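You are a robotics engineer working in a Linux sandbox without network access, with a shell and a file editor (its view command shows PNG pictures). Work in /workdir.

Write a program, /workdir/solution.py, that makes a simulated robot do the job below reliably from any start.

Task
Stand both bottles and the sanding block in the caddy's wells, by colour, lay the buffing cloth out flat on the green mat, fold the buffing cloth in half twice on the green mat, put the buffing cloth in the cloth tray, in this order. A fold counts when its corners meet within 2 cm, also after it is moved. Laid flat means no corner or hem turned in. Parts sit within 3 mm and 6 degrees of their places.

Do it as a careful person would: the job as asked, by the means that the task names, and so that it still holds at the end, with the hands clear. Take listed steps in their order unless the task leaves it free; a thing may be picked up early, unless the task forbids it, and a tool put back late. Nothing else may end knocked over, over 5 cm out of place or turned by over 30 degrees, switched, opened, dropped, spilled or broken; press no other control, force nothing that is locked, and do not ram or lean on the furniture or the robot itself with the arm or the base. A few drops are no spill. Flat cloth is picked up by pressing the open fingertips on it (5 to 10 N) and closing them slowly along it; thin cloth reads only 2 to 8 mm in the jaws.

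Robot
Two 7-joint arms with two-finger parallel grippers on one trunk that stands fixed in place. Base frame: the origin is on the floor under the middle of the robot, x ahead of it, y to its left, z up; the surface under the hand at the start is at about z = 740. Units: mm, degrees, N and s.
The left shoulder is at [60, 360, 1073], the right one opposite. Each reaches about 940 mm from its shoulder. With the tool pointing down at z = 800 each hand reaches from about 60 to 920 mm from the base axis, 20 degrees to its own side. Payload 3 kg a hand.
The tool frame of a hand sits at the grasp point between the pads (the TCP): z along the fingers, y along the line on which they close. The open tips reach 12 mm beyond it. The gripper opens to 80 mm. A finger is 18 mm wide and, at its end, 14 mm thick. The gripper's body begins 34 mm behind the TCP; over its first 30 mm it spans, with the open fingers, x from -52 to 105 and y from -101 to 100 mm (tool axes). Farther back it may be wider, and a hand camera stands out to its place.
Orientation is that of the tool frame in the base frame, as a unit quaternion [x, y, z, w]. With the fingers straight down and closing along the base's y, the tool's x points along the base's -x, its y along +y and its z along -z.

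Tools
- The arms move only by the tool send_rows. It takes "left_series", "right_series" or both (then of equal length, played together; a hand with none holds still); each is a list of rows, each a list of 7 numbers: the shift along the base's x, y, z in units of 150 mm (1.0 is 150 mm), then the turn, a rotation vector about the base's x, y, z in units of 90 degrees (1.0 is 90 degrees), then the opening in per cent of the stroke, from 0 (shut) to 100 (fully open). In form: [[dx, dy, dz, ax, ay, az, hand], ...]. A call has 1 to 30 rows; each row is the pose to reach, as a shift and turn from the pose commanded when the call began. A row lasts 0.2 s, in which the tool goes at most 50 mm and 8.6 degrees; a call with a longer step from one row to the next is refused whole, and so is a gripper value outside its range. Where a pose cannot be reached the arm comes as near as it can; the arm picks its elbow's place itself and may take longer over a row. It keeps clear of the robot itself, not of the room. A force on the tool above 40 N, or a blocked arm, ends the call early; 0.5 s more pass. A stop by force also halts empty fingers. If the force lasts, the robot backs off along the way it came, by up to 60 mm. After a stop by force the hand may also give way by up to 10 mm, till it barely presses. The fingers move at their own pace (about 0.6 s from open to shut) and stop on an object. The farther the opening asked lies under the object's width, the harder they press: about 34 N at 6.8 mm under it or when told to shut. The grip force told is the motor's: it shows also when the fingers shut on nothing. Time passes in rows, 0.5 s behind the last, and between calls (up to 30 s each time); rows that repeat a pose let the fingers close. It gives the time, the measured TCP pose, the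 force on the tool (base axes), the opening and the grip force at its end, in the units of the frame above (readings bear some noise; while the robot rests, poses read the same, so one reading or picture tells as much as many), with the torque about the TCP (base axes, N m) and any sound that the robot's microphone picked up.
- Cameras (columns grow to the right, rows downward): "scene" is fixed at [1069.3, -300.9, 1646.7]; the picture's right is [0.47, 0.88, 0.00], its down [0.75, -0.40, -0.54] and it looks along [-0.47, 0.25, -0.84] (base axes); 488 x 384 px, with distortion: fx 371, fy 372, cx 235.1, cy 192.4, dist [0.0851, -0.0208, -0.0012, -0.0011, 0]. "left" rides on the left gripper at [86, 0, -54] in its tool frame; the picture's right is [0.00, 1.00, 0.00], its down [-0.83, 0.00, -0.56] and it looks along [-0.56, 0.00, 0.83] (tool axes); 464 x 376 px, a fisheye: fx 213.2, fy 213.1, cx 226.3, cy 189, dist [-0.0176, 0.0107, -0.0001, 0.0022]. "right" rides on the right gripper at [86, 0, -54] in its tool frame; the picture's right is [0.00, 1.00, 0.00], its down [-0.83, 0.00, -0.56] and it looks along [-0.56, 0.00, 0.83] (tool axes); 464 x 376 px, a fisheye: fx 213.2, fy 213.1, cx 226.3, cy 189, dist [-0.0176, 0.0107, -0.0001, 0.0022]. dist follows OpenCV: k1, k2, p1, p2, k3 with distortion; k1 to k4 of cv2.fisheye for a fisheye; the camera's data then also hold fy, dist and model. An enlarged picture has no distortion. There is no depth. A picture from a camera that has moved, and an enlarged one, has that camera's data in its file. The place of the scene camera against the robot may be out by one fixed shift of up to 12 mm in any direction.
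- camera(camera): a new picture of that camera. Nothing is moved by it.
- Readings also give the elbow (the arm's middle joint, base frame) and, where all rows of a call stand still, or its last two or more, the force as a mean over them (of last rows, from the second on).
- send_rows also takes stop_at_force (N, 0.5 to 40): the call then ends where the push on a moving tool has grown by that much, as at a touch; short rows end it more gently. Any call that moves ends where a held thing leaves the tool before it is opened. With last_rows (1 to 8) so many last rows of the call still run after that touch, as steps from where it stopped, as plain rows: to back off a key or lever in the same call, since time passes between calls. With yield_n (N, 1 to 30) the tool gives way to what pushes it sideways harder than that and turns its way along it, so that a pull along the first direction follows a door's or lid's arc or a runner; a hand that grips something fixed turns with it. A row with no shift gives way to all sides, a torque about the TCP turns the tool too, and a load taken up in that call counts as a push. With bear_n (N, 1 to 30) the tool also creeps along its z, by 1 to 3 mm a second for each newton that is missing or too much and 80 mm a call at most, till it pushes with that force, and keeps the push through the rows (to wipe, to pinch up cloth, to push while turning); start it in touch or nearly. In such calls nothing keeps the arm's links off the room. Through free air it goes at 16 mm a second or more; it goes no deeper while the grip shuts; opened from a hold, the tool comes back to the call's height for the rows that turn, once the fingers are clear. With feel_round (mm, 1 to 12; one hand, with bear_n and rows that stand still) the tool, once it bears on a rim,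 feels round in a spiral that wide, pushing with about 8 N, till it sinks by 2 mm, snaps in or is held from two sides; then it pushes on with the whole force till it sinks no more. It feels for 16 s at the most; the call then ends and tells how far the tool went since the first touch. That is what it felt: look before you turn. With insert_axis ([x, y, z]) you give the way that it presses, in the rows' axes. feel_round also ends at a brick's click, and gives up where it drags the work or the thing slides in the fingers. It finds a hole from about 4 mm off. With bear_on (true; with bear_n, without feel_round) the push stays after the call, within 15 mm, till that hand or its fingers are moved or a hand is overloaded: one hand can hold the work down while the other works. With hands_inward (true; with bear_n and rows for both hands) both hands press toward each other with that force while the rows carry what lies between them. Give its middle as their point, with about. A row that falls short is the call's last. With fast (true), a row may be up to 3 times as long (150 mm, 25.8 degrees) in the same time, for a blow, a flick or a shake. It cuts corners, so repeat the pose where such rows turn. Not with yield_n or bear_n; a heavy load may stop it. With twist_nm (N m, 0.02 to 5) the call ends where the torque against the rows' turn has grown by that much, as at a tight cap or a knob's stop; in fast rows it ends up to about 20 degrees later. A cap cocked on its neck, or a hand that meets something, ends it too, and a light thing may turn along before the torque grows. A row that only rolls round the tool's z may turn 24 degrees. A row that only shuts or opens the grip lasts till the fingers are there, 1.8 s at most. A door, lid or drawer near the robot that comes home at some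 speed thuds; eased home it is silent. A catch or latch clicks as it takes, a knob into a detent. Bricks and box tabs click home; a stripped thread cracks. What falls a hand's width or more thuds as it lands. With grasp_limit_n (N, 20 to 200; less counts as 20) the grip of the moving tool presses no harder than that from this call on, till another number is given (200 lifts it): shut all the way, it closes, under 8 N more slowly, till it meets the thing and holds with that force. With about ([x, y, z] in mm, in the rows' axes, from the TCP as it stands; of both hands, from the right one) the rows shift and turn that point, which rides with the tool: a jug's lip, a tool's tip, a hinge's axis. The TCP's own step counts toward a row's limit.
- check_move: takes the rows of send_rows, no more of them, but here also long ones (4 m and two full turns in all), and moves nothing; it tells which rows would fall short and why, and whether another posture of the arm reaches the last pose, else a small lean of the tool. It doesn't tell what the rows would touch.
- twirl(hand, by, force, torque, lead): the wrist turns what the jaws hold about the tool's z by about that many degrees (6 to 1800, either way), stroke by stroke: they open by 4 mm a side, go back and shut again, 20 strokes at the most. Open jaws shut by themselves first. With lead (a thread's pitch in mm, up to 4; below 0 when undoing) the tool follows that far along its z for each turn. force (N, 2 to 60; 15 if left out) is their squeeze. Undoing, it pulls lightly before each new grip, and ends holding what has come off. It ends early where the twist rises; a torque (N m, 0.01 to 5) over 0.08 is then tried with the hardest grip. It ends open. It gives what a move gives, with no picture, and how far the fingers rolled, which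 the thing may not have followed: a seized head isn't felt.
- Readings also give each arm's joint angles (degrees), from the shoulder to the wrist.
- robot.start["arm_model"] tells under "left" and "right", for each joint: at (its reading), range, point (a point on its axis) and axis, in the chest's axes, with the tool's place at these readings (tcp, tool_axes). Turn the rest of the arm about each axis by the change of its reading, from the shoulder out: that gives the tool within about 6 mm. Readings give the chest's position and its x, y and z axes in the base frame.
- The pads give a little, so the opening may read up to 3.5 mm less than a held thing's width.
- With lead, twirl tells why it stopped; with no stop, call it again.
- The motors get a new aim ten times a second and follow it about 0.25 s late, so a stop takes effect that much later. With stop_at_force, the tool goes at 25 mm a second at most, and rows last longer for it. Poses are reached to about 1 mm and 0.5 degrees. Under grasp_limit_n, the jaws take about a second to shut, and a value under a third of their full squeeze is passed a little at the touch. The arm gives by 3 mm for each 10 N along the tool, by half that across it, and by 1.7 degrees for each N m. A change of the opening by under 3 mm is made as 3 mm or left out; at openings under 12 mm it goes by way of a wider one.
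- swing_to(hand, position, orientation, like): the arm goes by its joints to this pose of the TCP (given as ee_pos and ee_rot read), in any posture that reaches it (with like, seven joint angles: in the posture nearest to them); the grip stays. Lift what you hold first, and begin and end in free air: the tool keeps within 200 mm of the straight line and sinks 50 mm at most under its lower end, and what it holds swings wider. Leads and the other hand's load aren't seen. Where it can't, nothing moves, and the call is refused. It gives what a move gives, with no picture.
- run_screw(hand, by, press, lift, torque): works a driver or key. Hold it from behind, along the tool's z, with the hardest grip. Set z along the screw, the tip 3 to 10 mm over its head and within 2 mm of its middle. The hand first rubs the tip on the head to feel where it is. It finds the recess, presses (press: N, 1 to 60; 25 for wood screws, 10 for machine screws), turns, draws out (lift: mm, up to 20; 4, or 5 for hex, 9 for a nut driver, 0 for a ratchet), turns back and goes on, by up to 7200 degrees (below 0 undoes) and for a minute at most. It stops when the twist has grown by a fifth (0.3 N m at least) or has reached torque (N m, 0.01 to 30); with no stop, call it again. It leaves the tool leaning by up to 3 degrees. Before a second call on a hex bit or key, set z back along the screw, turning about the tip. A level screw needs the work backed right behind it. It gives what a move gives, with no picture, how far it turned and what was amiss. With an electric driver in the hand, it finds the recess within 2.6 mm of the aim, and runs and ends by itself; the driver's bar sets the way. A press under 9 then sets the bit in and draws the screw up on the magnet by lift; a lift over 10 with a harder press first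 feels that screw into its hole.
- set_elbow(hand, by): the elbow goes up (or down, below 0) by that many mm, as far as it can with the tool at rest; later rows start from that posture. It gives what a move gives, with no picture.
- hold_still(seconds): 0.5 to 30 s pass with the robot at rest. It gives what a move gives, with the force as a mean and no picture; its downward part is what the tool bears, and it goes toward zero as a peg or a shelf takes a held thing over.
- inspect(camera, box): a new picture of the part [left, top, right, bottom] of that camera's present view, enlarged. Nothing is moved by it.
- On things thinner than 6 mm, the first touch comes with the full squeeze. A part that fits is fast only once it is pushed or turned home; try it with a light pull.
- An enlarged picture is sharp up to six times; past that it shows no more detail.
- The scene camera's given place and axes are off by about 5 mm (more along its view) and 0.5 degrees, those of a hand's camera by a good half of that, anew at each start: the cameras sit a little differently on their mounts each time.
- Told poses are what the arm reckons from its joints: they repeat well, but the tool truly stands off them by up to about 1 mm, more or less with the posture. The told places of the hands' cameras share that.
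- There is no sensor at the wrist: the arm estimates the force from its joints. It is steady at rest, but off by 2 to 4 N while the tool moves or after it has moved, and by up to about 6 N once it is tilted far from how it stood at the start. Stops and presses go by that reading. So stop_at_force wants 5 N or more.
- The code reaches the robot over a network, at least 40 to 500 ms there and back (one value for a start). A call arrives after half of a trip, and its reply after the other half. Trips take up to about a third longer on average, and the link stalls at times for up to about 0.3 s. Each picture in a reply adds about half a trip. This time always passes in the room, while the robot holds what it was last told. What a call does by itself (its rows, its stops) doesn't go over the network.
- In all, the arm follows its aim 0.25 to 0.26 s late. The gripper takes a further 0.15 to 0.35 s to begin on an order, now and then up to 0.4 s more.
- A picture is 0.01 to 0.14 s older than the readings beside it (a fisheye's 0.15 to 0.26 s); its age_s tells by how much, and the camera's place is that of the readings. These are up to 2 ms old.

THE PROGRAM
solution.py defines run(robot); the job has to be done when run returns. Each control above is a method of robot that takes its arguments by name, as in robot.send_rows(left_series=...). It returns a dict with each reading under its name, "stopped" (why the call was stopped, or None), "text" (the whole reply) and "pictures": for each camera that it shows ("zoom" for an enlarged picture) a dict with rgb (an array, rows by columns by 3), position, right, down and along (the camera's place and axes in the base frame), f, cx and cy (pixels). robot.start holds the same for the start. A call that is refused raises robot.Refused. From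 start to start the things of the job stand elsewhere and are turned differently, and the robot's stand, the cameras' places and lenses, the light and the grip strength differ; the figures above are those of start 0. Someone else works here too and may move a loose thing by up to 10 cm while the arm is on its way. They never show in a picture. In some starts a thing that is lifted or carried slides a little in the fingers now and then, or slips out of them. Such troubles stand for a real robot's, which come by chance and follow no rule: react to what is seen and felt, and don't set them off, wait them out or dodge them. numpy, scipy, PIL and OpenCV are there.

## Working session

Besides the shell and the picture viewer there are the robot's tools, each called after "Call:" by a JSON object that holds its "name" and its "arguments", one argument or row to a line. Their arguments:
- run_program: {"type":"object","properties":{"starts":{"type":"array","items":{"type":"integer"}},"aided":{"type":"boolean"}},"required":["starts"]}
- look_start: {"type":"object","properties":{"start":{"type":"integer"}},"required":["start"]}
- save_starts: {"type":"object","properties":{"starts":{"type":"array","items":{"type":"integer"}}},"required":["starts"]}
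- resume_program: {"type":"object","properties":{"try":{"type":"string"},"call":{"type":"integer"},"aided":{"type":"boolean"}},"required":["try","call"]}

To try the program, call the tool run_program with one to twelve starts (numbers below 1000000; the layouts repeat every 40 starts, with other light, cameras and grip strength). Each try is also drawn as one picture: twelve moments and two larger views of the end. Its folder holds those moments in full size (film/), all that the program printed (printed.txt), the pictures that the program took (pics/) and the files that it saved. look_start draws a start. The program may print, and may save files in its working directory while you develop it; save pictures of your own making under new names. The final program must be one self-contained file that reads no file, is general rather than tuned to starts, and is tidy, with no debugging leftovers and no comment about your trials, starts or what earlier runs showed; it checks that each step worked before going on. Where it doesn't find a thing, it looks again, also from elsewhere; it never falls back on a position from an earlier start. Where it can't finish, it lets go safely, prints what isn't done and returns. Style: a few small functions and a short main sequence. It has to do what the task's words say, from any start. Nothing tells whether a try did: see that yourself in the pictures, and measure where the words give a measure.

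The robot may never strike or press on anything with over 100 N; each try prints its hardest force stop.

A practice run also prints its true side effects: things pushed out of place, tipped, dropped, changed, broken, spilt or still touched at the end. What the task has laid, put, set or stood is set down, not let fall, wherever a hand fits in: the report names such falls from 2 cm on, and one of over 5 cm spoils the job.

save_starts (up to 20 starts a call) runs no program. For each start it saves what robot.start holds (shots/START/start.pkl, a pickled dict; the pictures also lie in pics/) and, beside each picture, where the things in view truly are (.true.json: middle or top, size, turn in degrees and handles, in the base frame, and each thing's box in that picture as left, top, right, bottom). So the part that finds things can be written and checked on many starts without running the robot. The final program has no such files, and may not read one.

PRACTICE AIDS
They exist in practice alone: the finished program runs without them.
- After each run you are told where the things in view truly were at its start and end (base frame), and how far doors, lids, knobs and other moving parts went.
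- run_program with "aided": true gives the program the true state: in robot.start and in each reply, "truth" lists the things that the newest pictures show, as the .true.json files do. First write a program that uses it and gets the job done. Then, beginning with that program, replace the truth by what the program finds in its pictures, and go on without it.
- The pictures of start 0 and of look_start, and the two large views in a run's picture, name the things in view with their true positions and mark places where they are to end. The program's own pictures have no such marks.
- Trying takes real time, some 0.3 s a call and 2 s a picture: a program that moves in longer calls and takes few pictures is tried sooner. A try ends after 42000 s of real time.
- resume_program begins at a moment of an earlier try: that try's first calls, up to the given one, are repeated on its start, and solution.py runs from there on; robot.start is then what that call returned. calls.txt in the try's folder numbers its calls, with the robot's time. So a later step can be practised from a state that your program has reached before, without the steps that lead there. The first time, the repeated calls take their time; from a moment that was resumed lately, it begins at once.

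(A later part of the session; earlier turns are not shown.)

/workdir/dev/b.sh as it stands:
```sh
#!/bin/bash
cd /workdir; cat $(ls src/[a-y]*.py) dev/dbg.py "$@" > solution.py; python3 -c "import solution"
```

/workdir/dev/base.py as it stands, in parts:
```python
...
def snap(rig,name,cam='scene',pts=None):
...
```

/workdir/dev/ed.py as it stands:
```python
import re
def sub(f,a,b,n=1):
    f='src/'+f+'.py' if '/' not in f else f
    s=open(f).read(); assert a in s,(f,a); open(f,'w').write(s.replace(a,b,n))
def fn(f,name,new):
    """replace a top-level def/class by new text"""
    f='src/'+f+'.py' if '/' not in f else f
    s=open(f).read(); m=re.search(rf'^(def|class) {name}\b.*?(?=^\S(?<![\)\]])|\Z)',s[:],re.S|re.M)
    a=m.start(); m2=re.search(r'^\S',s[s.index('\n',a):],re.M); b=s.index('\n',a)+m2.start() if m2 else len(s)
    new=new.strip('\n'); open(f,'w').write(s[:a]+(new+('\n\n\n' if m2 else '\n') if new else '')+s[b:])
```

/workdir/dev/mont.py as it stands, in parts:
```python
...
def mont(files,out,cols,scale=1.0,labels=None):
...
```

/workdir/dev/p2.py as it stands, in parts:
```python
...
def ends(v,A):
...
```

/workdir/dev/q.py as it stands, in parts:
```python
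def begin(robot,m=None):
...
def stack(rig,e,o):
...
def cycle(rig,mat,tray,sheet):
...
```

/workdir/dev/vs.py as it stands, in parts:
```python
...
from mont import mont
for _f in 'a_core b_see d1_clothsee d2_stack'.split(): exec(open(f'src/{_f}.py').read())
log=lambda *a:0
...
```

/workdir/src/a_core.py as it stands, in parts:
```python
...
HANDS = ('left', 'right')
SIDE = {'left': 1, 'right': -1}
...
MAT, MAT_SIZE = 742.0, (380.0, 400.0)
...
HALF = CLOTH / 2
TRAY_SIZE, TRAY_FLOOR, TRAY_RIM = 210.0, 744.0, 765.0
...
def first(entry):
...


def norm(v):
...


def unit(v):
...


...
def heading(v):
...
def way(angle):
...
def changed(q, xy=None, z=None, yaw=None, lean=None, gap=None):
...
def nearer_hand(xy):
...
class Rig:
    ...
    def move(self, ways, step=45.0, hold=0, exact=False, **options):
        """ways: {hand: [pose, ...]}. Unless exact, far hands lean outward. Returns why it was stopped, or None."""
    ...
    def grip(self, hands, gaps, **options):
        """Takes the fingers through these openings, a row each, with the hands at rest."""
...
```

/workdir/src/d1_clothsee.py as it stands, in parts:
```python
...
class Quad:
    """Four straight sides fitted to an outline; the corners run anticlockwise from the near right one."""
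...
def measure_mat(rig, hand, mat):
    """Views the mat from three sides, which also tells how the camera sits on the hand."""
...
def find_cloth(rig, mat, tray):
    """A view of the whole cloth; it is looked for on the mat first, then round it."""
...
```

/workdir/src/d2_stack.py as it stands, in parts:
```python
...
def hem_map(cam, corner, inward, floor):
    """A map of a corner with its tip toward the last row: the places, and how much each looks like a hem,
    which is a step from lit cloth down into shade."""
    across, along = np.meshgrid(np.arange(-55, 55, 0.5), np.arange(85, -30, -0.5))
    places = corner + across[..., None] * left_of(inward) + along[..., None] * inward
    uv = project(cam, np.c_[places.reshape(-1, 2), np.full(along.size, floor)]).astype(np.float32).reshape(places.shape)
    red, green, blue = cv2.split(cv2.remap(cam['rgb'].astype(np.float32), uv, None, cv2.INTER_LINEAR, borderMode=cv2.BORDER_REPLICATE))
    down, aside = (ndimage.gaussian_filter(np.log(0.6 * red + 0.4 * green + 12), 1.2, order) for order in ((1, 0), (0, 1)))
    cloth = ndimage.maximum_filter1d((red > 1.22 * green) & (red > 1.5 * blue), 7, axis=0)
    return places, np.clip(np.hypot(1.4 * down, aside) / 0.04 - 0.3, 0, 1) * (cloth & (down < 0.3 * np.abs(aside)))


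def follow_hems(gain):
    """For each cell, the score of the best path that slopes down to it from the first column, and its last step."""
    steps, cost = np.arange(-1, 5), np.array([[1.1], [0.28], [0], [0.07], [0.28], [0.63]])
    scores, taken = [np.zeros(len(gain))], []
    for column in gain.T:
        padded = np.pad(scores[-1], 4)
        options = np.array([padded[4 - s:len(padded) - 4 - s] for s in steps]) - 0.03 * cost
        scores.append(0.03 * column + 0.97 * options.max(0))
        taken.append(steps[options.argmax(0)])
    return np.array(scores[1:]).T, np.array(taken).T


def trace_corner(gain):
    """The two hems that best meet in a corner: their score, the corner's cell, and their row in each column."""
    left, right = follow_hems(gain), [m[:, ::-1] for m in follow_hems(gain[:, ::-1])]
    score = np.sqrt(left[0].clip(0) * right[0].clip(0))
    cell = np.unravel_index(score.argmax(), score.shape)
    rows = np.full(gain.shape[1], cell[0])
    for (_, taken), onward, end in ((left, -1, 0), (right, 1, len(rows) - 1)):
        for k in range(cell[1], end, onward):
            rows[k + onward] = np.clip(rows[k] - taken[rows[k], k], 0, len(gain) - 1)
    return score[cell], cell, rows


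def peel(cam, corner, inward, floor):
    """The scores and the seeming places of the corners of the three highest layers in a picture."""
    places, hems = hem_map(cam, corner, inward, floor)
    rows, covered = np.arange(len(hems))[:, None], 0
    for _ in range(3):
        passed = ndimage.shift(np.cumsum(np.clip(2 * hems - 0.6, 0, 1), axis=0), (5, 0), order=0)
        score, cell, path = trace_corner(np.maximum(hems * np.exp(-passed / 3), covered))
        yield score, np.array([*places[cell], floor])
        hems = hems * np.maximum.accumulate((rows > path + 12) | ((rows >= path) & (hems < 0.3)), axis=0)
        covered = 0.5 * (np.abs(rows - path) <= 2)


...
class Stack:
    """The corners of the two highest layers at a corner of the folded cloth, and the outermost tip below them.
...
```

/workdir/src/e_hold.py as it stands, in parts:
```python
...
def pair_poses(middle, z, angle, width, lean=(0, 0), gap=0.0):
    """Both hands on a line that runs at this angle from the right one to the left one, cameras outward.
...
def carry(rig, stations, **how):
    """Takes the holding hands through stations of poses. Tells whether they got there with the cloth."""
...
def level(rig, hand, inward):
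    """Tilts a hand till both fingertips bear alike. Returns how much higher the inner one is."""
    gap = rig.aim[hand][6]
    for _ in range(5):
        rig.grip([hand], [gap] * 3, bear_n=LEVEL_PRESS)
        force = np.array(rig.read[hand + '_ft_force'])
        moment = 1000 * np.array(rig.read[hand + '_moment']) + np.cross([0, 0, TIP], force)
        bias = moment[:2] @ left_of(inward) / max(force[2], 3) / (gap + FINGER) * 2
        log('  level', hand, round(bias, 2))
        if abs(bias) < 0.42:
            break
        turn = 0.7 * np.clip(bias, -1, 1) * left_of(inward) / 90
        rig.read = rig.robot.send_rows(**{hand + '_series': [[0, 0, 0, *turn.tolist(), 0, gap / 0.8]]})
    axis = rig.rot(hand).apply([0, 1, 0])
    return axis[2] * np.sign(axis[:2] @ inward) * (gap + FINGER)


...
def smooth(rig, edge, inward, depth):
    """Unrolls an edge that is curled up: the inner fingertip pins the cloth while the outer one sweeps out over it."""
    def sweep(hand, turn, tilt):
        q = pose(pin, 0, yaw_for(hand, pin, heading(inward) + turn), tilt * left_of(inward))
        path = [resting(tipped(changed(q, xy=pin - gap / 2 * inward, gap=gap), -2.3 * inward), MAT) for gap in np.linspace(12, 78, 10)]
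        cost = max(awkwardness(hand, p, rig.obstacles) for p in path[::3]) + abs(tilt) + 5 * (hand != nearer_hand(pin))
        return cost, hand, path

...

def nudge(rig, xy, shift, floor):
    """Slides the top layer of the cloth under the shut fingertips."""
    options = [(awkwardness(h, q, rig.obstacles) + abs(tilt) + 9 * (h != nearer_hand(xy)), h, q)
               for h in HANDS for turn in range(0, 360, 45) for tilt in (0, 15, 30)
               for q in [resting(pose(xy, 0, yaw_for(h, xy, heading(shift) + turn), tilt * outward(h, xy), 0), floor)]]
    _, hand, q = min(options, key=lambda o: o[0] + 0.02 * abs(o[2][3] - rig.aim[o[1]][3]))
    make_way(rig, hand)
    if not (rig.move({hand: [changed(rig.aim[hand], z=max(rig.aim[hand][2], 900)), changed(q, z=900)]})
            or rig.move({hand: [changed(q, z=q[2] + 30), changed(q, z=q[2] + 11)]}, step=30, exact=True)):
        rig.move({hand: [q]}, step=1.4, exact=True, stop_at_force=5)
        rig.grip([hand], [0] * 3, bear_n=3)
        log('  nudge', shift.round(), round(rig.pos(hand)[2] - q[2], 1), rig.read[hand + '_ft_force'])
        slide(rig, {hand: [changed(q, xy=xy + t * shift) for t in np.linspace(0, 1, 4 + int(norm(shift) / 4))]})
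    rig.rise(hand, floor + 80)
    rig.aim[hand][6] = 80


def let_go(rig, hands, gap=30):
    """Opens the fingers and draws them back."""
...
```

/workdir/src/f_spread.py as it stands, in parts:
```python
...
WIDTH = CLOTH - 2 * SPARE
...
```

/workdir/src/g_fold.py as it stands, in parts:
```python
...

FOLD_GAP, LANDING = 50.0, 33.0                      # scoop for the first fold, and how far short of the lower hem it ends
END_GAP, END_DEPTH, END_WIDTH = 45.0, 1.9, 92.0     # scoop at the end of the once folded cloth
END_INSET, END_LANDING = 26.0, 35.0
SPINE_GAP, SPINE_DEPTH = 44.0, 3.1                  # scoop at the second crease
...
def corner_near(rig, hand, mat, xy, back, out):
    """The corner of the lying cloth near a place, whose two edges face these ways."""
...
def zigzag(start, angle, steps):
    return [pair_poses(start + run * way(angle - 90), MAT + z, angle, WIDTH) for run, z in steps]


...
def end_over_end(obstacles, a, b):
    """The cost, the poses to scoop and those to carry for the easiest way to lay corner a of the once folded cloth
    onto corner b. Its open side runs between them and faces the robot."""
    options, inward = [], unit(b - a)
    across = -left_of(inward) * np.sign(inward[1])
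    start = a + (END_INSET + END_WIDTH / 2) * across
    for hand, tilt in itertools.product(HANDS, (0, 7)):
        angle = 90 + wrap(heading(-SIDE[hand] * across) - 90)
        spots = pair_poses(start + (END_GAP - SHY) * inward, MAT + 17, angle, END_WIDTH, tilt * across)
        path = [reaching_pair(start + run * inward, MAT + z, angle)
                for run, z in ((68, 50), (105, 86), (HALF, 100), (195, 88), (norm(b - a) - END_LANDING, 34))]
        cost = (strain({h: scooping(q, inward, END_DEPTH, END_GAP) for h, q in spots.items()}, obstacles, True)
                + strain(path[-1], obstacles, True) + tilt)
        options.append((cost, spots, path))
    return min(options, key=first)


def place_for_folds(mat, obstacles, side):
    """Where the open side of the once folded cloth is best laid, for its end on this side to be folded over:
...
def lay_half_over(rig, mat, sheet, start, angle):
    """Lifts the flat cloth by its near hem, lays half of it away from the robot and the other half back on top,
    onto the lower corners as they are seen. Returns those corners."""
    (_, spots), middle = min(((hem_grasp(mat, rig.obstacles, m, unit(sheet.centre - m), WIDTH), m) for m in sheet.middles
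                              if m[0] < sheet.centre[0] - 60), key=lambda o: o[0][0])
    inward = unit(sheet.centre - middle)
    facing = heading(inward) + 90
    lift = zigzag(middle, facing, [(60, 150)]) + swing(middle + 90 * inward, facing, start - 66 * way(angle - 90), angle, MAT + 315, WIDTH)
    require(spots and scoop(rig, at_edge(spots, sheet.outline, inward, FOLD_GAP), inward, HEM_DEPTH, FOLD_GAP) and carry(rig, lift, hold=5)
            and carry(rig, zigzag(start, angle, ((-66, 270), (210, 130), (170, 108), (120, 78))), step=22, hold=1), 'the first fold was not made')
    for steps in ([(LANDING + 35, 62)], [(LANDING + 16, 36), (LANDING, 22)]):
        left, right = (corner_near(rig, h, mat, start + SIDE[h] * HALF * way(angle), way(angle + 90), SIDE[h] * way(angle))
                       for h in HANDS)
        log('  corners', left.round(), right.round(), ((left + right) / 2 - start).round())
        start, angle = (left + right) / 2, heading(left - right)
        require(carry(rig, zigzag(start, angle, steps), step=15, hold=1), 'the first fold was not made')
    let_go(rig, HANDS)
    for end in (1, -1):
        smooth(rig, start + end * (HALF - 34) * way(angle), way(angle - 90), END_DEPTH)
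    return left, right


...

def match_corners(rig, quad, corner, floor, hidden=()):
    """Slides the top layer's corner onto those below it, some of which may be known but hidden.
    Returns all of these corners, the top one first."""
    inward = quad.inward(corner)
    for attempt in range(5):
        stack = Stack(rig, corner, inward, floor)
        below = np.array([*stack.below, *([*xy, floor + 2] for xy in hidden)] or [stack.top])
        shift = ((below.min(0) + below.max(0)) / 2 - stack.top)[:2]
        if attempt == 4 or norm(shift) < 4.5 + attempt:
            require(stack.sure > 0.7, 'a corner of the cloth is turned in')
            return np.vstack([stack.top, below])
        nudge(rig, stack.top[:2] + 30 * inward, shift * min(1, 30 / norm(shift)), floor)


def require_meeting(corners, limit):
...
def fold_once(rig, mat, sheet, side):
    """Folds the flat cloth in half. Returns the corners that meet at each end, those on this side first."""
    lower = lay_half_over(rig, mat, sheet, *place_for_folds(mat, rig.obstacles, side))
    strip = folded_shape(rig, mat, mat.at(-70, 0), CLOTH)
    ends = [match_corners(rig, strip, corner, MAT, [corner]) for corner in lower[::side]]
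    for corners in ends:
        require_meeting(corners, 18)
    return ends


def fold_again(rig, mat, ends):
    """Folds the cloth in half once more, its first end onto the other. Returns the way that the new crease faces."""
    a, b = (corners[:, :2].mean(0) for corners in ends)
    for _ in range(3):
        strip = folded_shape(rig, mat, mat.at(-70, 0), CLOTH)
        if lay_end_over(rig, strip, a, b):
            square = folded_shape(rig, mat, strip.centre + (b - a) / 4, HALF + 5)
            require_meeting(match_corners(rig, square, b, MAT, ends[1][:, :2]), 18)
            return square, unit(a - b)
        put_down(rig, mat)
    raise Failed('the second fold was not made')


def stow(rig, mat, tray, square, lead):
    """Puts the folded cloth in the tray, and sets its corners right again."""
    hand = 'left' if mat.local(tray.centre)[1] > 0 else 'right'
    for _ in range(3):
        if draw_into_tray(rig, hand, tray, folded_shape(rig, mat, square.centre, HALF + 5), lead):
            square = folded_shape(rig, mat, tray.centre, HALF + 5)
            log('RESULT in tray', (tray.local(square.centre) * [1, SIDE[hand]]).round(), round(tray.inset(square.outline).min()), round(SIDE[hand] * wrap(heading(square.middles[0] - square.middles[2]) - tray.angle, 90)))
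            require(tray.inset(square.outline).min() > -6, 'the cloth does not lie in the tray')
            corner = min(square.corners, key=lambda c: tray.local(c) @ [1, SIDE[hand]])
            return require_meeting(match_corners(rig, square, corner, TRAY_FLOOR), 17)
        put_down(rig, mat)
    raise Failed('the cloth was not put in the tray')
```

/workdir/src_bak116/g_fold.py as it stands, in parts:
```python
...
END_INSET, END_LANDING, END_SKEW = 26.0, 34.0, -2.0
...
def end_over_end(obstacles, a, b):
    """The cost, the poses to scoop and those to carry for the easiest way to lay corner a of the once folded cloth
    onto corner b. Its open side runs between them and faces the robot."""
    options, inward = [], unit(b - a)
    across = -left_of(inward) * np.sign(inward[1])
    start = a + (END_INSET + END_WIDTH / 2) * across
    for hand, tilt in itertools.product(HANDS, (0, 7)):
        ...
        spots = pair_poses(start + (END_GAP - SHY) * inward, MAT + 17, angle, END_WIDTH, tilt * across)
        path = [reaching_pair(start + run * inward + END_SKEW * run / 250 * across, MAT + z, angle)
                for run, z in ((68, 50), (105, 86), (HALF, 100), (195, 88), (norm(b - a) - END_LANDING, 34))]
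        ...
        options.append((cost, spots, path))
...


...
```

View /workdir/dev/m1.png

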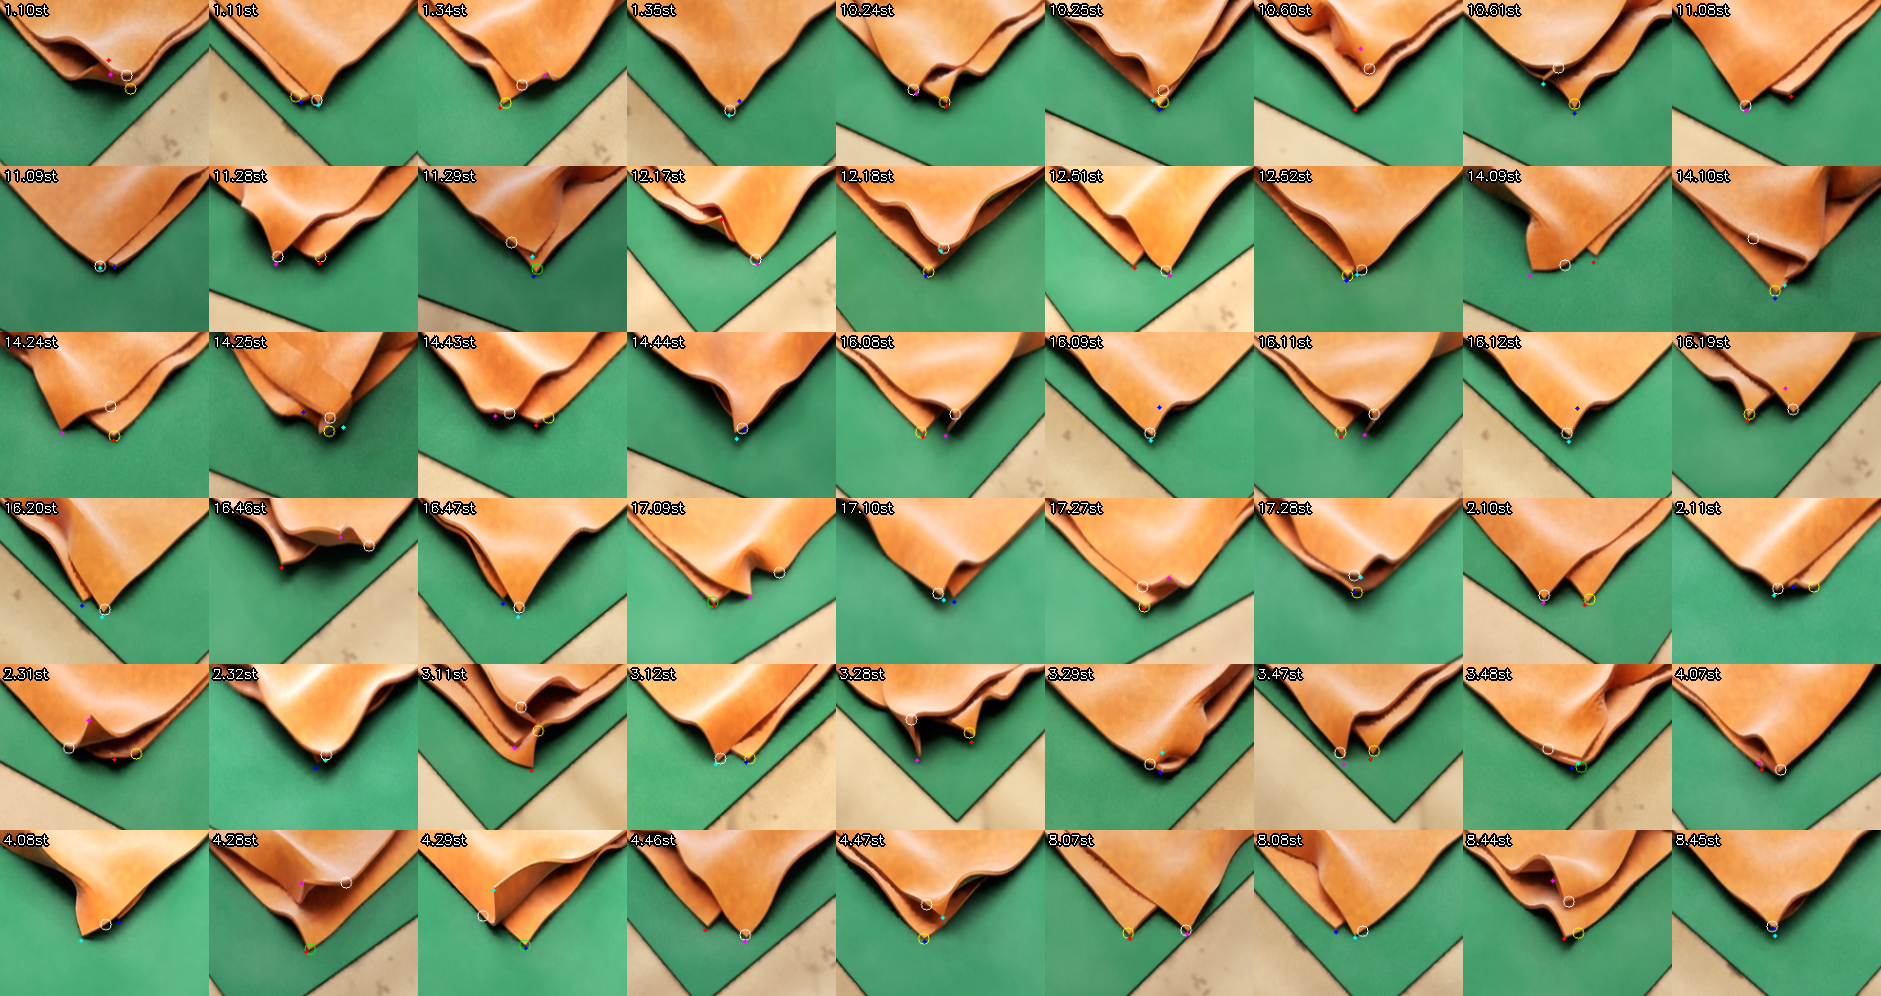

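```bash
cd /workdir && python3 - <<'EOF'
import sys; sys.path.insert(0,'dev')
from ed import *
sub('d2_stack','''    down, aside = (ndimage.gaussian_filter(np.log(0.6 * red + 0.4 * green + 12), 1.2, order) for order in ((1, 0), (0, 1)))
''','''    light = np.log(0.6 * red + 0.4 * green + 12)
    light -= cv2.GaussianBlur(light, (0, 0), 4) / 2
    down, aside = (ndimage.gaussian_filter(light, 0.8, order) for order in ((1, 0), (0, 1)))
''')
fn('d2_stack','follow_hems','''
def follow_hems(gain):
    """For each cell, the score of the best path that slopes down to it from the first column, and its last step."""
    steps = np.arange(-2, 7)[:, None]
    cost = np.where(steps < 1, 0.28, 0.02) * (steps - 1) ** 2
    scores, taken = [np.zeros(len(gain))], []
    for column in gain.T:
        options = np.pad(scores[-1], 6)[np.arange(len(gain)) + 6 - steps] - 0.03 * cost
        scores.append(0.03 * column + 0.97 * options.max(0))
        taken.append(steps[options.argmax(0), 0])
    return np.array(scores[1:]).T, np.array(taken).T
''')
sub('d2_stack','return score[cell], cell, rows','''tip = ndimage.gaussian_filter1d(rows * 1.0, 2).argmax()
    return score[cell], (rows[tip], tip), rows''')
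sub('d2_stack','hems * np.exp(-passed / 3)','hems * (0.6 + 0.4 * np.exp(-passed / 1.5))')
sub('d2_stack','covered = 0.5 *','covered = 0.45 *')
sub('e_hold','def nudge(rig, xy, shift, floor):\n    """Slides the top layer of the cloth under the shut fingertips."""\n','def nudge(rig, corner, inward, shift, floor):\n    """Slides a corner of the top layer along under the shut fingertips."""\n    xy = corner + 20 * inward\n')
sub('e_hold','range(0, 360, 45) for tilt','range(0, 360, 90) for tilt')
sub('e_hold','heading(shift) + turn','heading(inward) + turn')
sub('e_hold','+ abs(tilt) + 9 * (h != nearer_hand(xy)), h, q)','+ tilt + turn % 180 / 9 + 9 * (h != nearer_hand(xy)), h, q)')
sub('g_fold','nudge(rig, stack.top[:2] + 30 * inward, shift','nudge(rig, stack.top[:2], inward, shift')
sub('g_fold','50.0, 33.0','50.0, 46.0')
EOF
cat > dev/k7.py <<'EOF'
def require(c,p):
    if not c: log('RESULT WOULD FAIL',p)
def run(robot):
    rig,mat=begin(robot); cycle(rig,mat,rig.tray,Quad(find_cloth(rig,mat,rig.tray).outline))
EOF
cat > dev/r.sh <<'EOF'
#!/bin/bash
cd /workdir; d=$(ls -d runs/* | tail -1); grep 'RESULT\|nudge\|STOP\|ROOM' $d/log.txt | grep -v 'as was asked' | sed 's/RESULT //; s/-0\b/0/g' | cut -c1-150; python3 dev/vs.py "${d#runs/}/c[0-9]*"
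EOF
chmod +x dev/r.sh; dev/b.sh dev/q.py dev/k7.py
```

```text
(no output)
```

Call:
{"name": "resume_program", "arguments": {
  "try": "080_start0",
  "call": 70,
  "aided": true
}}

```text
start 0: the program ran to its end; ended at 595 s after 216 calls; force stops 1, the hardest at 67 N; side effects: none; picture: runs/118_start0/film.png
truly, at the start (base frame, mm): polish bottle middle [852.0, -316.0, 790.0], turned -155.0 degrees; sealant bottle middle [525.0, -319.0, 786.0], turned 58.0 degrees; sanding block middle [676.0, -437.0, 763.0], turned -91.0 degrees; buffing cloth middle [568.0, 45.0, 763.0], its own corners [[608.0, -19.0, 743.0], [663.0, 52.0, 767.0], [519.0, 28.0, 743.0], [504.0, -41.0, 753.0]], 22% lying open; green mat top [609.0, -15.0, 742.0], turned 90.0 degrees; cloth tray top [691.0, 353.0, 744.0], turned 73.0 degrees; polishing caddy middle [680.0, -285.0, 754.0], turned -180.0 degrees; red plug middle [583.0, -530.0, 746.0], turned 90.0 degrees; right lamp cluster middle [485.0, -601.0, 804.0], turned 90.0 degrees; red plug middle [583.0, -580.0, 746.0], turned 90.0 degrees; red test lead middle [702.0, -555.0, 742.0]; cloth tray middle [691.0, 353.0, 752.0], turned 73.0 degrees; blue plug middle [583.0, -630.0, 746.0], turned 90.0 degrees; blue plug middle [583.0, -680.0, 746.0], turned 90.0 degrees
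truly, at the end (base frame, mm): polish bottle middle [852.0, -316.0, 790.0], turned -155.0 degrees; sealant bottle middle [525.0, -319.0, 786.0], turned 58.0 degrees; sanding block middle [676.0, -437.0, 763.0], turned -91.0 degrees; buffing cloth middle [689.0, 340.0, 749.0], its own corners [[615.0, 310.0, 745.0], [613.0, 313.0, 745.0], [590.0, 283.0, 745.0], [589.0, 289.0, 748.0]], 29% lying open; green mat top [609.0, -15.0, 742.0], turned 90.0 degrees; cloth tray top [691.0, 353.0, 744.0], turned 73.0 degrees; cloth tray middle [691.0, 353.0, 752.0], turned 73.0 degrees; right lamp cluster middle [485.0, -601.0, 804.0], turned 90.0 degrees
```

```bash
cd /workdir && COLS=7 dev/r.sh
```

```text
  STOP call 22 stopped in row 7 (left hand): the force on the tool passed its limit at 67 N (the readings are from after the stop); the commanded pose
shape [153. 302.] 2 4 call 50
stripA 16,-6,2  | given 0,1 seen 0,1,2(42) 0,1,2(72) 9,-15,6(68) @ 55
  nudge [-16.   8.] 13.4 [0.7, 0.2, 3.5]
stripA 14,-6,2  | given 0,1 seen 0,2,3(42) 0,1,3(72) 7,-13,7(70) @ 65
  nudge [-15.   7.] 13.3 [0.4, 0.2, 3.2]
stripA 14,-5,1  | given 0,1 seen 0,1,1(48) 0,0,1(72) 6,-10,8(72) @ 75
  nudge [-11.   6.] 8.2 [0.8, 0.0, 0.3]
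stripA 26,-4,1  | given 0,1 seen 0,2,2(43) 0,1,2(77) 10,-11,5(81) @ 88
  nudge [-13.  10.] 3.4 [0.0, 0.2, 3.3]
stripA 16,3,0  | given 0,1 seen 1,1,0(43) 1,0,0(60) 1,-3,8(74) @ 100
stripB -10,-9,-1  | given -1,7 seen 0,9,-4(-18) 0,2,6(96) -11,-6,5(95) @ 105
  nudge [-11. -10.] 3.1 [0.5, 0.8, 4.8]
stripB -2,3,1  | given -1,7 seen 1,10,0(-19) 2,10,0(18) -1,7,9(97) @ 115
apart 9.2
apart 8.5
shape [150. 302.] 6 6 call 117
  STOP call 127 stopped in row 11 (left hand): the held thing left the tool; the commanded pose is now the measured one
shape [160. 166.] 14 13 call 150
square -5,5,0 16,17,0 -7,15,5 =24/24 | given -1,7 seen 16,20,8(57) 16,19,7(96) -8,16,9(92) @ 154
  nudge [  2. -16.] 5.4 [0.9, 0.9, 3.2]
square -2,5,0 21,15,0 8,12,6 =26/26 | given -1,7 seen 19,17,2(64) 20,17,6(95) 7,13,9(96) @ 166
apart 23.9
WOULD FAIL the corners of the folded cloth are 24 mm apart
shape [161. 165.] 12 12 call 168
shape [151. 157.] 11 10 call 182
in tray [ 7. -4.] 17 -3
tray -3,3,1 19,13,3 0,9,4 =24/24 | given 25,17 seen 28,28,0(-72) 19,13,3(97) -1,9,4(93) @ 186
  nudge [ -9. -18.] 5.2 [0.5, 0.3, 3.2]
tray -2,3,1 30,13,2 17,13,7 =34/34 | given 25,17 seen 34,28,0(-35) 31,17,6(93) 17,13,7(94) @ 196
  nudge [ -7. -12.] 4.8 [1.4, 0.0, 3.4]
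tray -2,3,0 34,15,2 24,15,6 =39/39 | given 25,17 seen 36,29,0(-22) 35,21,11(73) 24,16,6(95) @ 206
  nudge [-8. -9.] 4.0 [0.4, 0.0, 2.8]
tray -2,3,0 33,15,0 28,18,3 =38/38 | given 25,17 seen 37,30,0(-64) 37,29,0(-31) 29,20,5(95) @ 216
apart 0.0
DONE (38, 38)
```

View /workdir/dev/m1.png

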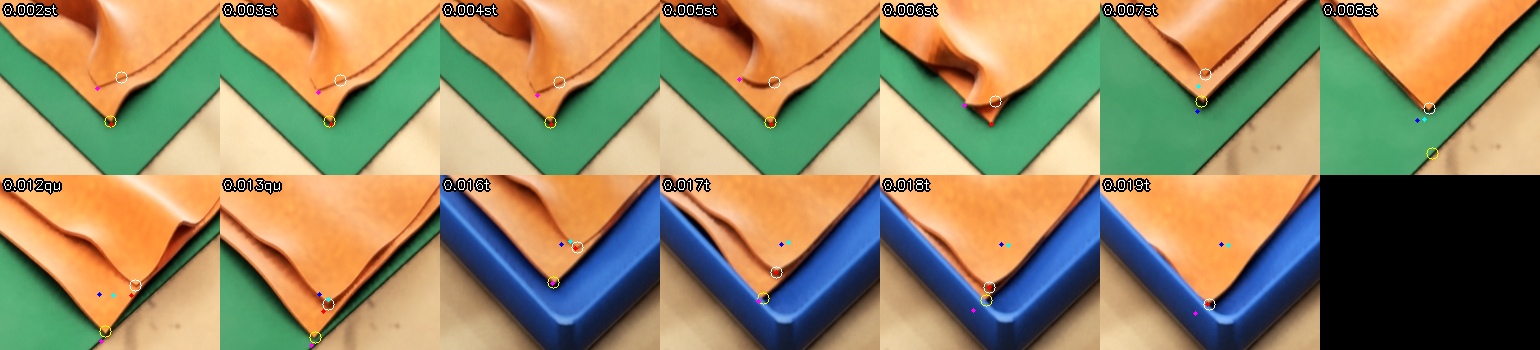

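```bash
cd /workdir && ls runs/118_start0/pics | head -24 | grep png | tr '\n' ' '; python3 - <<'EOF'
import sys,glob,cv2; sys.path.insert(0,'dev')
from mont import mont
F=sorted(glob.glob('runs/118_start0/pics/*.png'))[3:10]
mont([cv2.resize(cv2.imread(f)[::-1,::-1],(460,400)) for f in F if 'right' not in f],'dev/m1.png',4,1,[f[-14:-4] for f in F if 'right' not in f])
EOF
```

```text
094_zoom.png 095_scene.png 096_left.png 097_right.png 099_zoom.png 125_left.png 126_right.png 128_left.png 129_right.png 151_zoom.png 154_zoom.png 156_zoom.png 
```

View /workdir/dev/m1.png

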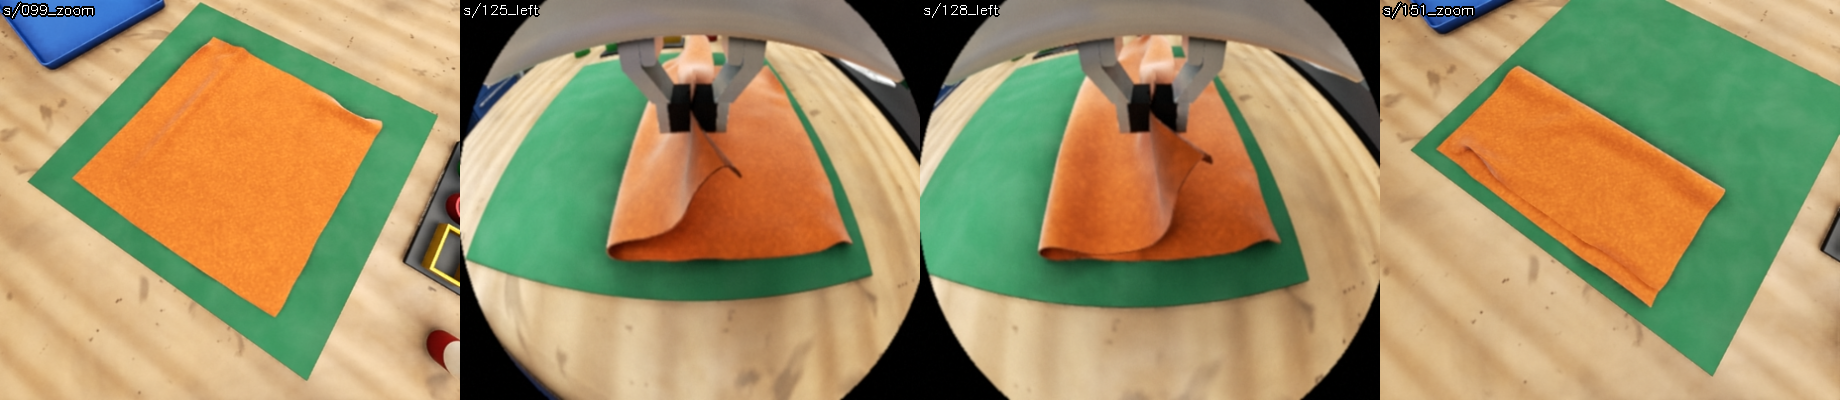

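```bash
cd /workdir && python3 - <<'EOF'
import sys; sys.path.insert(0,'dev')
from ed import *
sub('e_hold','def nudge(rig, corner, inward, shift, floor):\n    """Slides a corner of the top layer along under the shut fingertips."""\n    xy = corner + 20 * inward\n','def nudge(rig, xy, inward, shift, floor):\n    """Slides the cloth at a point near a corner along under the shut fingertips."""\n')
sub('e_hold','''changed(q, z=q[2] + 11)], step=30''' if 0 else 'changed(q, z=q[2] + 11)]}, step=30, exact=True)):','changed(q, z=q[2] + 9)]}, step=30, hold=1, exact=True)):')
sub('e_hold','''        rig.move({hand: [q]}, step=1.4, exact=True, stop_at_force=5)
        rig.grip([hand], [0] * 3, bear_n=3)
''','''        f0 = rig.read[hand + '_ft_force'][2]  # DBG
        rig.move({hand: [changed(q, z=q[2] + 1)]}, step=0.9, exact=True, stop_at_force=5)
''')
sub('e_hold',"rig.read[hand + '_ft_force'])\n        slide","f0, rig.read[hand + '_ft_force'][2])\n        slide")
sub('g_fold','angle, WIDTH) for run','angle, FOLD_WIDTH) for run')
sub('g_fold','m), WIDTH), m)','m), FOLD_WIDTH), m)')
sub('g_fold','MAT + 315, WIDTH)','MAT + 315, FOLD_WIDTH)')
sub('g_fold','end * (HALF - 34) * way(angle)','end * (0.3 * FOLD_WIDTH + 51) * way(angle)')
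sub('g_fold','FOLD_GAP, LANDING = 50.0, 46.0            ','FOLD_GAP, FOLD_WIDTH, LANDING = 50.0, 256.0, 46.0')
fn('g_fold','match_corners','''
def match_corners(rig, quad, corner, floor, lowest, layers):
    """Slides the one or two highest layers at a corner onto the lowest one, the deeper one first.
    lowest tells from the first look where that is. Returns the corners that are known, the top one first."""
    inward = quad.inward(corner)
    stack = Stack(rig, corner, inward, floor)
    goal = lowest(stack)
    for attempt in range(5):
        if layers > 1 and stack.below and norm(goal - stack.below[0][:2]) > 9 + attempt:
            tip, depth = stack.below[0][:2], 16
        elif norm(goal - stack.top[:2]) > 4 + attempt:
            tip, depth = stack.top[:2], 10 + 11 * layers
        else:
            break
        nudge(rig, tip + depth * inward, inward, (goal - tip) * min(1, 30 / norm(goal - tip)), floor)
        stack = Stack(rig, corner, inward, floor)
    require(stack.sure > 0.7, 'a corner of the cloth is turned in')
    return np.array([stack.top, *stack.below, [*goal, floor + 2]])
''')
sub('g_fold','corner, MAT, [corner])','corner, MAT, lambda _: corner, 1)')
sub('g_fold','MAT, ends[1][:, :2])','MAT, lambda _: b, 2)')
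sub('g_fold','''            require_meeting(match_corners(rig, square, b, MAT, lambda _: b, 2), 18)
            return square, unit(a - b)''','''            corners = match_corners(rig, square, b, MAT, lambda _: b, 2)
            require_meeting(np.vstack([corners, ends[1]]), 18)
            return square, unit(a - b)''')
sub('g_fold','corner, TRAY_FLOOR), 17)','corner, TRAY_FLOOR, lambda s: [s.top, *s.below][-1][:2], 2), 17)')
EOF
cat > dev/k7.py <<'EOF'
def require(c,p):
    if not c: log('RESULT WOULD FAIL',p)
def run(robot):
    rig,mat=begin(robot)
    for h in HANDS: measure_mat(rig,h,mat)
    cycle(rig,mat,rig.tray,Quad(find_cloth(rig,mat,rig.tray).outline))
EOF
dev/b.sh dev/q.py dev/k7.py
```

```text
(no output)
```

Call:
{"name": "resume_program", "arguments": {
  "try": "080_start0",
  "call": 70,
  "aided": true
}}

```text
start 0: the program ran to its end; ended at 754 s after 292 calls; force stops 1, the hardest at 51 N; side effects: none; picture: runs/119_start0/film.png
truly, at the start (base frame, mm): polish bottle middle [852.0, -316.0, 790.0], turned -155.0 degrees; sealant bottle middle [525.0, -319.0, 786.0], turned 58.0 degrees; sanding block middle [676.0, -437.0, 763.0], turned -91.0 degrees; buffing cloth middle [568.0, 45.0, 763.0], its own corners [[608.0, -19.0, 743.0], [663.0, 52.0, 767.0], [519.0, 28.0, 743.0], [504.0, -41.0, 753.0]], 22% lying open; green mat top [609.0, -15.0, 742.0], turned 90.0 degrees; cloth tray top [691.0, 353.0, 744.0], turned 73.0 degrees; polishing caddy middle [680.0, -285.0, 754.0], turned -180.0 degrees; red plug middle [583.0, -530.0, 746.0], turned 90.0 degrees; right lamp cluster middle [485.0, -601.0, 804.0], turned 90.0 degrees; red plug middle [583.0, -580.0, 746.0], turned 90.0 degrees; red test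 lead middle [702.0, -555.0, 742.0]; cloth tray middle [691.0, 353.0, 752.0], turned 73.0 degrees; blue plug middle [583.0, -630.0, 746.0], turned 90.0 degrees; blue plug middle [583.0, -680.0, 746.0], turned 90.0 degrees
truly, at the end (base frame, mm): polish bottle middle [852.0, -316.0, 790.0], turned -155.0 degrees; sealant bottle middle [525.0, -319.0, 786.0], turned 58.0 degrees; sanding block middle [676.0, -437.0, 763.0], turned -91.0 degrees; buffing cloth middle [692.0, 338.0, 750.0], its own corners [[633.0, 294.0, 745.0], [654.0, 289.0, 749.0], [600.0, 283.0, 752.0], [611.0, 297.0, 749.0]], 29% lying open; green mat top [609.0, -15.0, 742.0], turned 90.0 degrees; cloth tray top [691.0, 353.0, 744.0], turned 73.0 degrees; cloth tray middle [691.0, 353.0, 752.0], turned 73.0 degrees; right lamp cluster middle [485.0, -601.0, 804.0], turned 90.0 degrees
```

```bash
cd /workdir && COLS=7 dev/r.sh
```

```text
  STOP call 31 stopped in row 4 (right hand): the force on the tool passed its limit at 51 N (the readings are from after the stop); the commanded pos
shape [151. 298.] 3 4 call 59
stripA 4,-32,-1  | given 1,0 seen 0,1,1(42) -1,0,2(81) 5,-21,8(89) @ 64
  nudge [-21.   4.] 4.4 0.0 1.3
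stripA 3,-19,2  | given 1,0 seen 0,1,2(43) 0,0,1(89) 5,-5,5(94) @ 73
  nudge [-5.  4.] 4.3 0.3 0.4
stripA 2,-19,2  | given 1,0 seen 1,1,2(43) 1,-1,1(90) 4,-7,5(94) @ 84
  nudge [-7.  4.] 4.3 0.6 0.1
stripA 0,-12,1  | given 1,0 seen 1,0,1(75) -5,1,12(65) -1,-15,13(78) @ 95
  nudge [-15.  -2.] 3.8 0.1 1.9
stripA 5,-2,2  | given 2,1 seen 0,2,3(67) -1,1,6(82) 5,-3,15(64) @ 104
WOULD FAIL a corner of the cloth is turned in
stripB -7,-33,-7  | given -1,6 seen 4,8,-9(-41) 1,-1,0(85) -4,-19,-4(91) @ 109
  nudge [-25.  -3.] 4.1 -1.9 0.4
stripB -6,-13,2  | given -2,4 seen 2,9,0(-13) -1,1,2(95) -4,-1,6(94) @ 118
  nudge [-5. -2.] 4.2 -1.1 0.5
stripB -6,-12,2  | given -2,4 seen 2,9,0(-6) 1,1,3(95) -2,2,8(95) @ 127
apart 14.7
apart 6.8
shape [148. 297.] 9 8 call 130
  STOP call 145 stopped in row 11 (left hand): the held thing left the tool; the commanded pose is now the measured one
shape [155. 161.] 11 8 call 167
square -8,-16,1 2,23,13 1,4,13 =40/42 | given 0,7 seen 2,20,0(42) 3,19,7(95) -1,5,13(95) @ 171
  nudge [12.  3.] 5.1 0.0 1.5
square -11,-23,2 2,24,5 0,3,7 =49/49 | given 0,7 seen 2,24,3(42) 2,23,5(93) -1,3,9(95) @ 182
  nudge [16.  2.] 4.1 0.8 1.0
square -14,-30,2 4,17,9 -1,-3,5 =50/51 | given 0,7 seen 2,19,0(37) 3,17,8(91) -3,-3,6(95) @ 193
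  nudge [-11.  -3.] 6.3 -1.0 0.4
square -12,-26,2 2,28,7 -2,11,7 =56/56 | given 0,7 seen 3,23,0(34) 2,27,7(92) -3,10,6(96) @ 202
  nudge [20.  2.] 3.8 0.1 2.0
square -14,-33,2 3,21,5 -3,5,5 =57/57 | given 0,7 seen 4,23,2(52) 4,21,6(94) -3,5,8(96) @ 213
  nudge [13.  4.] 4.3 0.0 1.8
square -14,-33,2 4,20,4 -3,4,5 =56/56 | given 0,7 seen 3,21,0(51) 4,19,3(94) -4,4,6(95) @ 224
apart 17.3
shape [156. 161.] 15 12 call 226
shape [151. 161.] 14 10 call 243
in tray [11. -1.] 2 6
tray -8,-27,1 1,22,2 -17,6,12 =50/50 | given 5,23 seen 2,21,4(52) 1,22,4(95) -18,5,12(89) @ 247
  nudge [-20. -15.] 5.9 1.6 3.0
tray 0,-20,2 13,34,8 0,22,4 =56/56 | given 4,22 seen 14,33,10(42) 13,34,10(94) -2,20,4(95) @ 256
  nudge [15. 10.] 2.3 0.4 0.4
tray 0,-19,2 8,33,9 -4,20,3 =53/54 | given 5,23 seen 16,32,0(-16) 10,31,7(91) -5,20,5(94) @ 265
  nudge [11.  7.] 2.1 1.1 2.2
tray 0,-19,2 5,34,8 -6,20,3 =53/54 | given 5,23 seen 15,31,0(-29) 7,30,6(86) -7,18,3(93) @ 274
  nudge [-5. -7.] 6.1 1.9 2.3
tray 4,-18,1 15,36,8 3,23,4 =55/55 | given 5,23 seen 17,36,13(42) 16,37,13(94) 2,23,6(95) @ 283
  nudge [18. 12.] 2.8 0.1 3.4
tray 0,-22,4 18,30,7 2,22,4 =54/54 | given 9,27 seen 19,32,10(41) 18,32,10(92) 1,22,6(94) @ 292
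apart 19.4
WOULD FAIL the corners of the folded cloth are 19 mm apart
DONE (54, 54)
```

View /workdir/dev/m1.png

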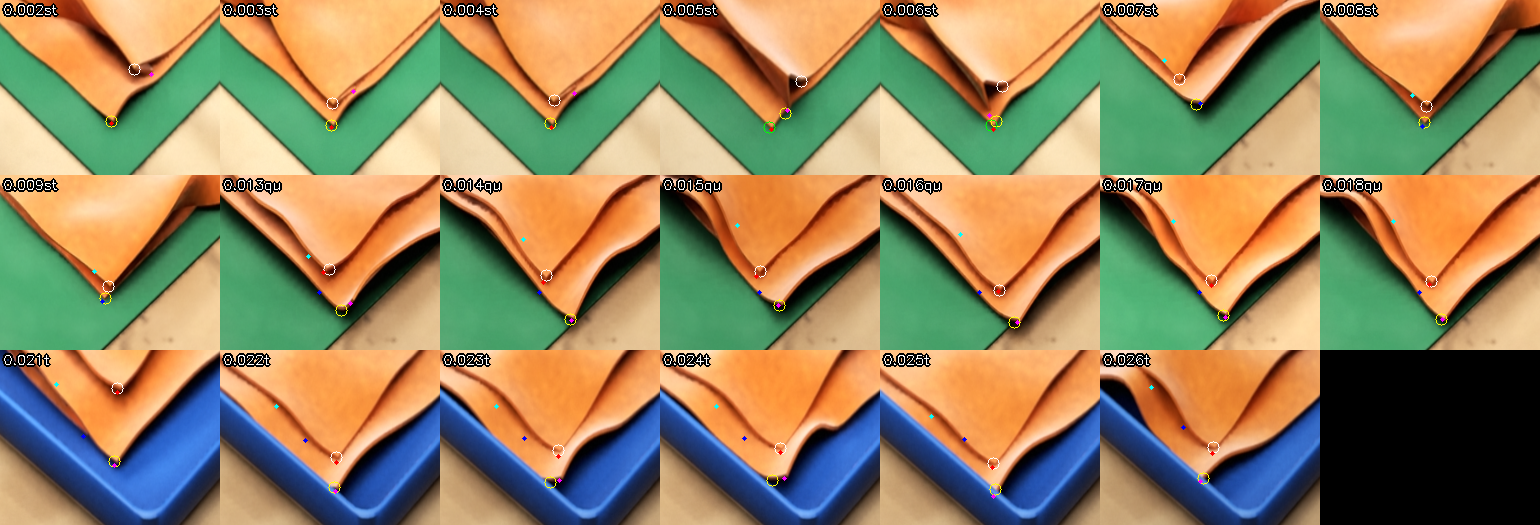

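```bash
cd /workdir && python3 - <<'EOF'
import sys; sys.path.insert(0,'dev')
from ed import *
sub('e_hold',"4 + int(norm(shift) / 4))]})","4 + int(norm(shift) / 4))]}, -1)")
fn('g_fold','zigzag','''
def zigzag(start, angle, steps, width=WIDTH):
    return [pair_poses(start + run * way(angle - 90), MAT + z, angle, width) for run, z in steps]
''')
sub('g_fold','m), FOLD_WIDTH), m)','m), WIDTH), m)')
sub('g_fold','MAT + 315, FOLD_WIDTH)','MAT + 315, WIDTH)')
sub('g_fold','FOLD_GAP, FOLD_WIDTH, LANDING = 50.0, 256.0, 46.0','FOLD_GAP = 50.0')
s=open('src/g_fold.py').read(); i=s.index('    for steps in ([(LANDING'); j=s.index('    return left, right')
open('src/g_fold.py','w').write(s[:i]+'''    for step in ((55, 66), (28, 48)):
        left, right = (corner_near(rig, h, mat, start + SIDE[h] * HALF * way(angle), way(angle + 90), SIDE[h] * way(angle))
                       for h in HANDS)
        log('  corners', left.round(), right.round(), ((left + right) / 2 - start).round())
        start, angle = (left + right) / 2, heading(left - right)
        require(carry(rig, zigzag(start, angle, [step]), step=15, hold=1), 'the first fold was not made')
    snap(rig, 'left', 'f', 70)
    carry(rig, zigzag(start, angle, [(50, 21)], WIDTH - 16), step=8, hold=1)       # backward, so that the corners trail
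    snap(rig, 'left', 'f', 70)
    let_go(rig, HANDS)
    snap(rig, 'left', 'f', 0)
    for end in (1, -1):
        smooth(rig, start + end * (HALF - 30) * way(angle) + 14 * way(angle - 90), way(angle - 90 - 15 * end), END_DEPTH)
'''+s[j:])
sub('g_fold','END_INSET, END_LANDING = 26.0, 35.0','END_INSET, END_LANDING, END_SKEW = 26.0, 42.0, 7.0')
sub('g_fold','start + run * inward,','start + run * inward + END_SKEW * run / 250 * across,')
fn('g_fold','match_corners','''
def match_pair(rig, strip, corner, aim):
    """Slides an upper corner of the once folded cloth to this offset from the lower one. Returns both."""
    inward, lower = strip.inward(corner), np.array([*corner, MAT + 2])
    for attempt in range(4):
        stack = Stack(rig, corner, inward, MAT)
        if stack.below and norm(stack.below[0] - lower) < 14:
            lower = stack.below[0]
        shift = (lower - stack.top)[:2] + aim
        if attempt == 3 or norm(shift) < 5 + attempt:
            return np.array([stack.top, lower])
        nudge(rig, stack.top[:2] + 22 * inward, inward, shift, MAT)


def match_stack(rig, square, corner, floor, lowest):
    """Draws the upper layers at the open corner onto the lowest one, whose place is told from the first look.
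    The second layer follows the top one half way. Returns the corners, the top one first."""
    inward, lower = square.inward(corner), None
    for attempt in range(4):
        stack = Stack(rig, corner, inward, floor)
        lower = lowest(stack) if lower is None else lower
        shift = (lower - (2 * stack.top + [*stack.below, stack.top][0]) / 3)[:2] + 2 * inward
        if attempt == 3 or norm(shift) < 6 + attempt:
            require(stack.sure > 0.7, 'a corner of the cloth is turned in')
            return np.array([stack.top, *stack.below, lower])
        nudge(rig, stack.top[:2] + 30 * inward, inward, shift, floor)
''')
sub('e_hold','    options = [(awkw','    shift = shift * min(1, 35 / norm(shift))\n    options = [(awkw')
sub('g_fold','''[match_corners(rig, strip, corner, MAT, lambda _: corner, 1) for corner in lower[::side]]''','''[match_pair(rig, strip, a, 9 * unit(b - a)), match_pair(rig, strip, b, 0)]''')
sub('g_fold','lower = lay_half_over(rig, mat, sheet, *place_for_folds(mat, rig.obstacles, side))','a, b = lay_half_over(rig, mat, sheet, *place_for_folds(mat, rig.obstacles, side))[::side]')
sub('g_fold','match_corners(rig, square, b, MAT, lambda _: b, 2)','match_stack(rig, square, b, MAT, lambda _: ends[1][1])')
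sub('g_fold','match_corners(rig, square, corner, TRAY_FLOOR, lambda s: [s.top, *s.below][-1][:2], 2)','match_stack(rig, square, corner, TRAY_FLOOR, lambda s: [s.top, *s.below][-1])')
EOF
dev/b.sh dev/q.py dev/k7.py
```

```text
(no output)
```

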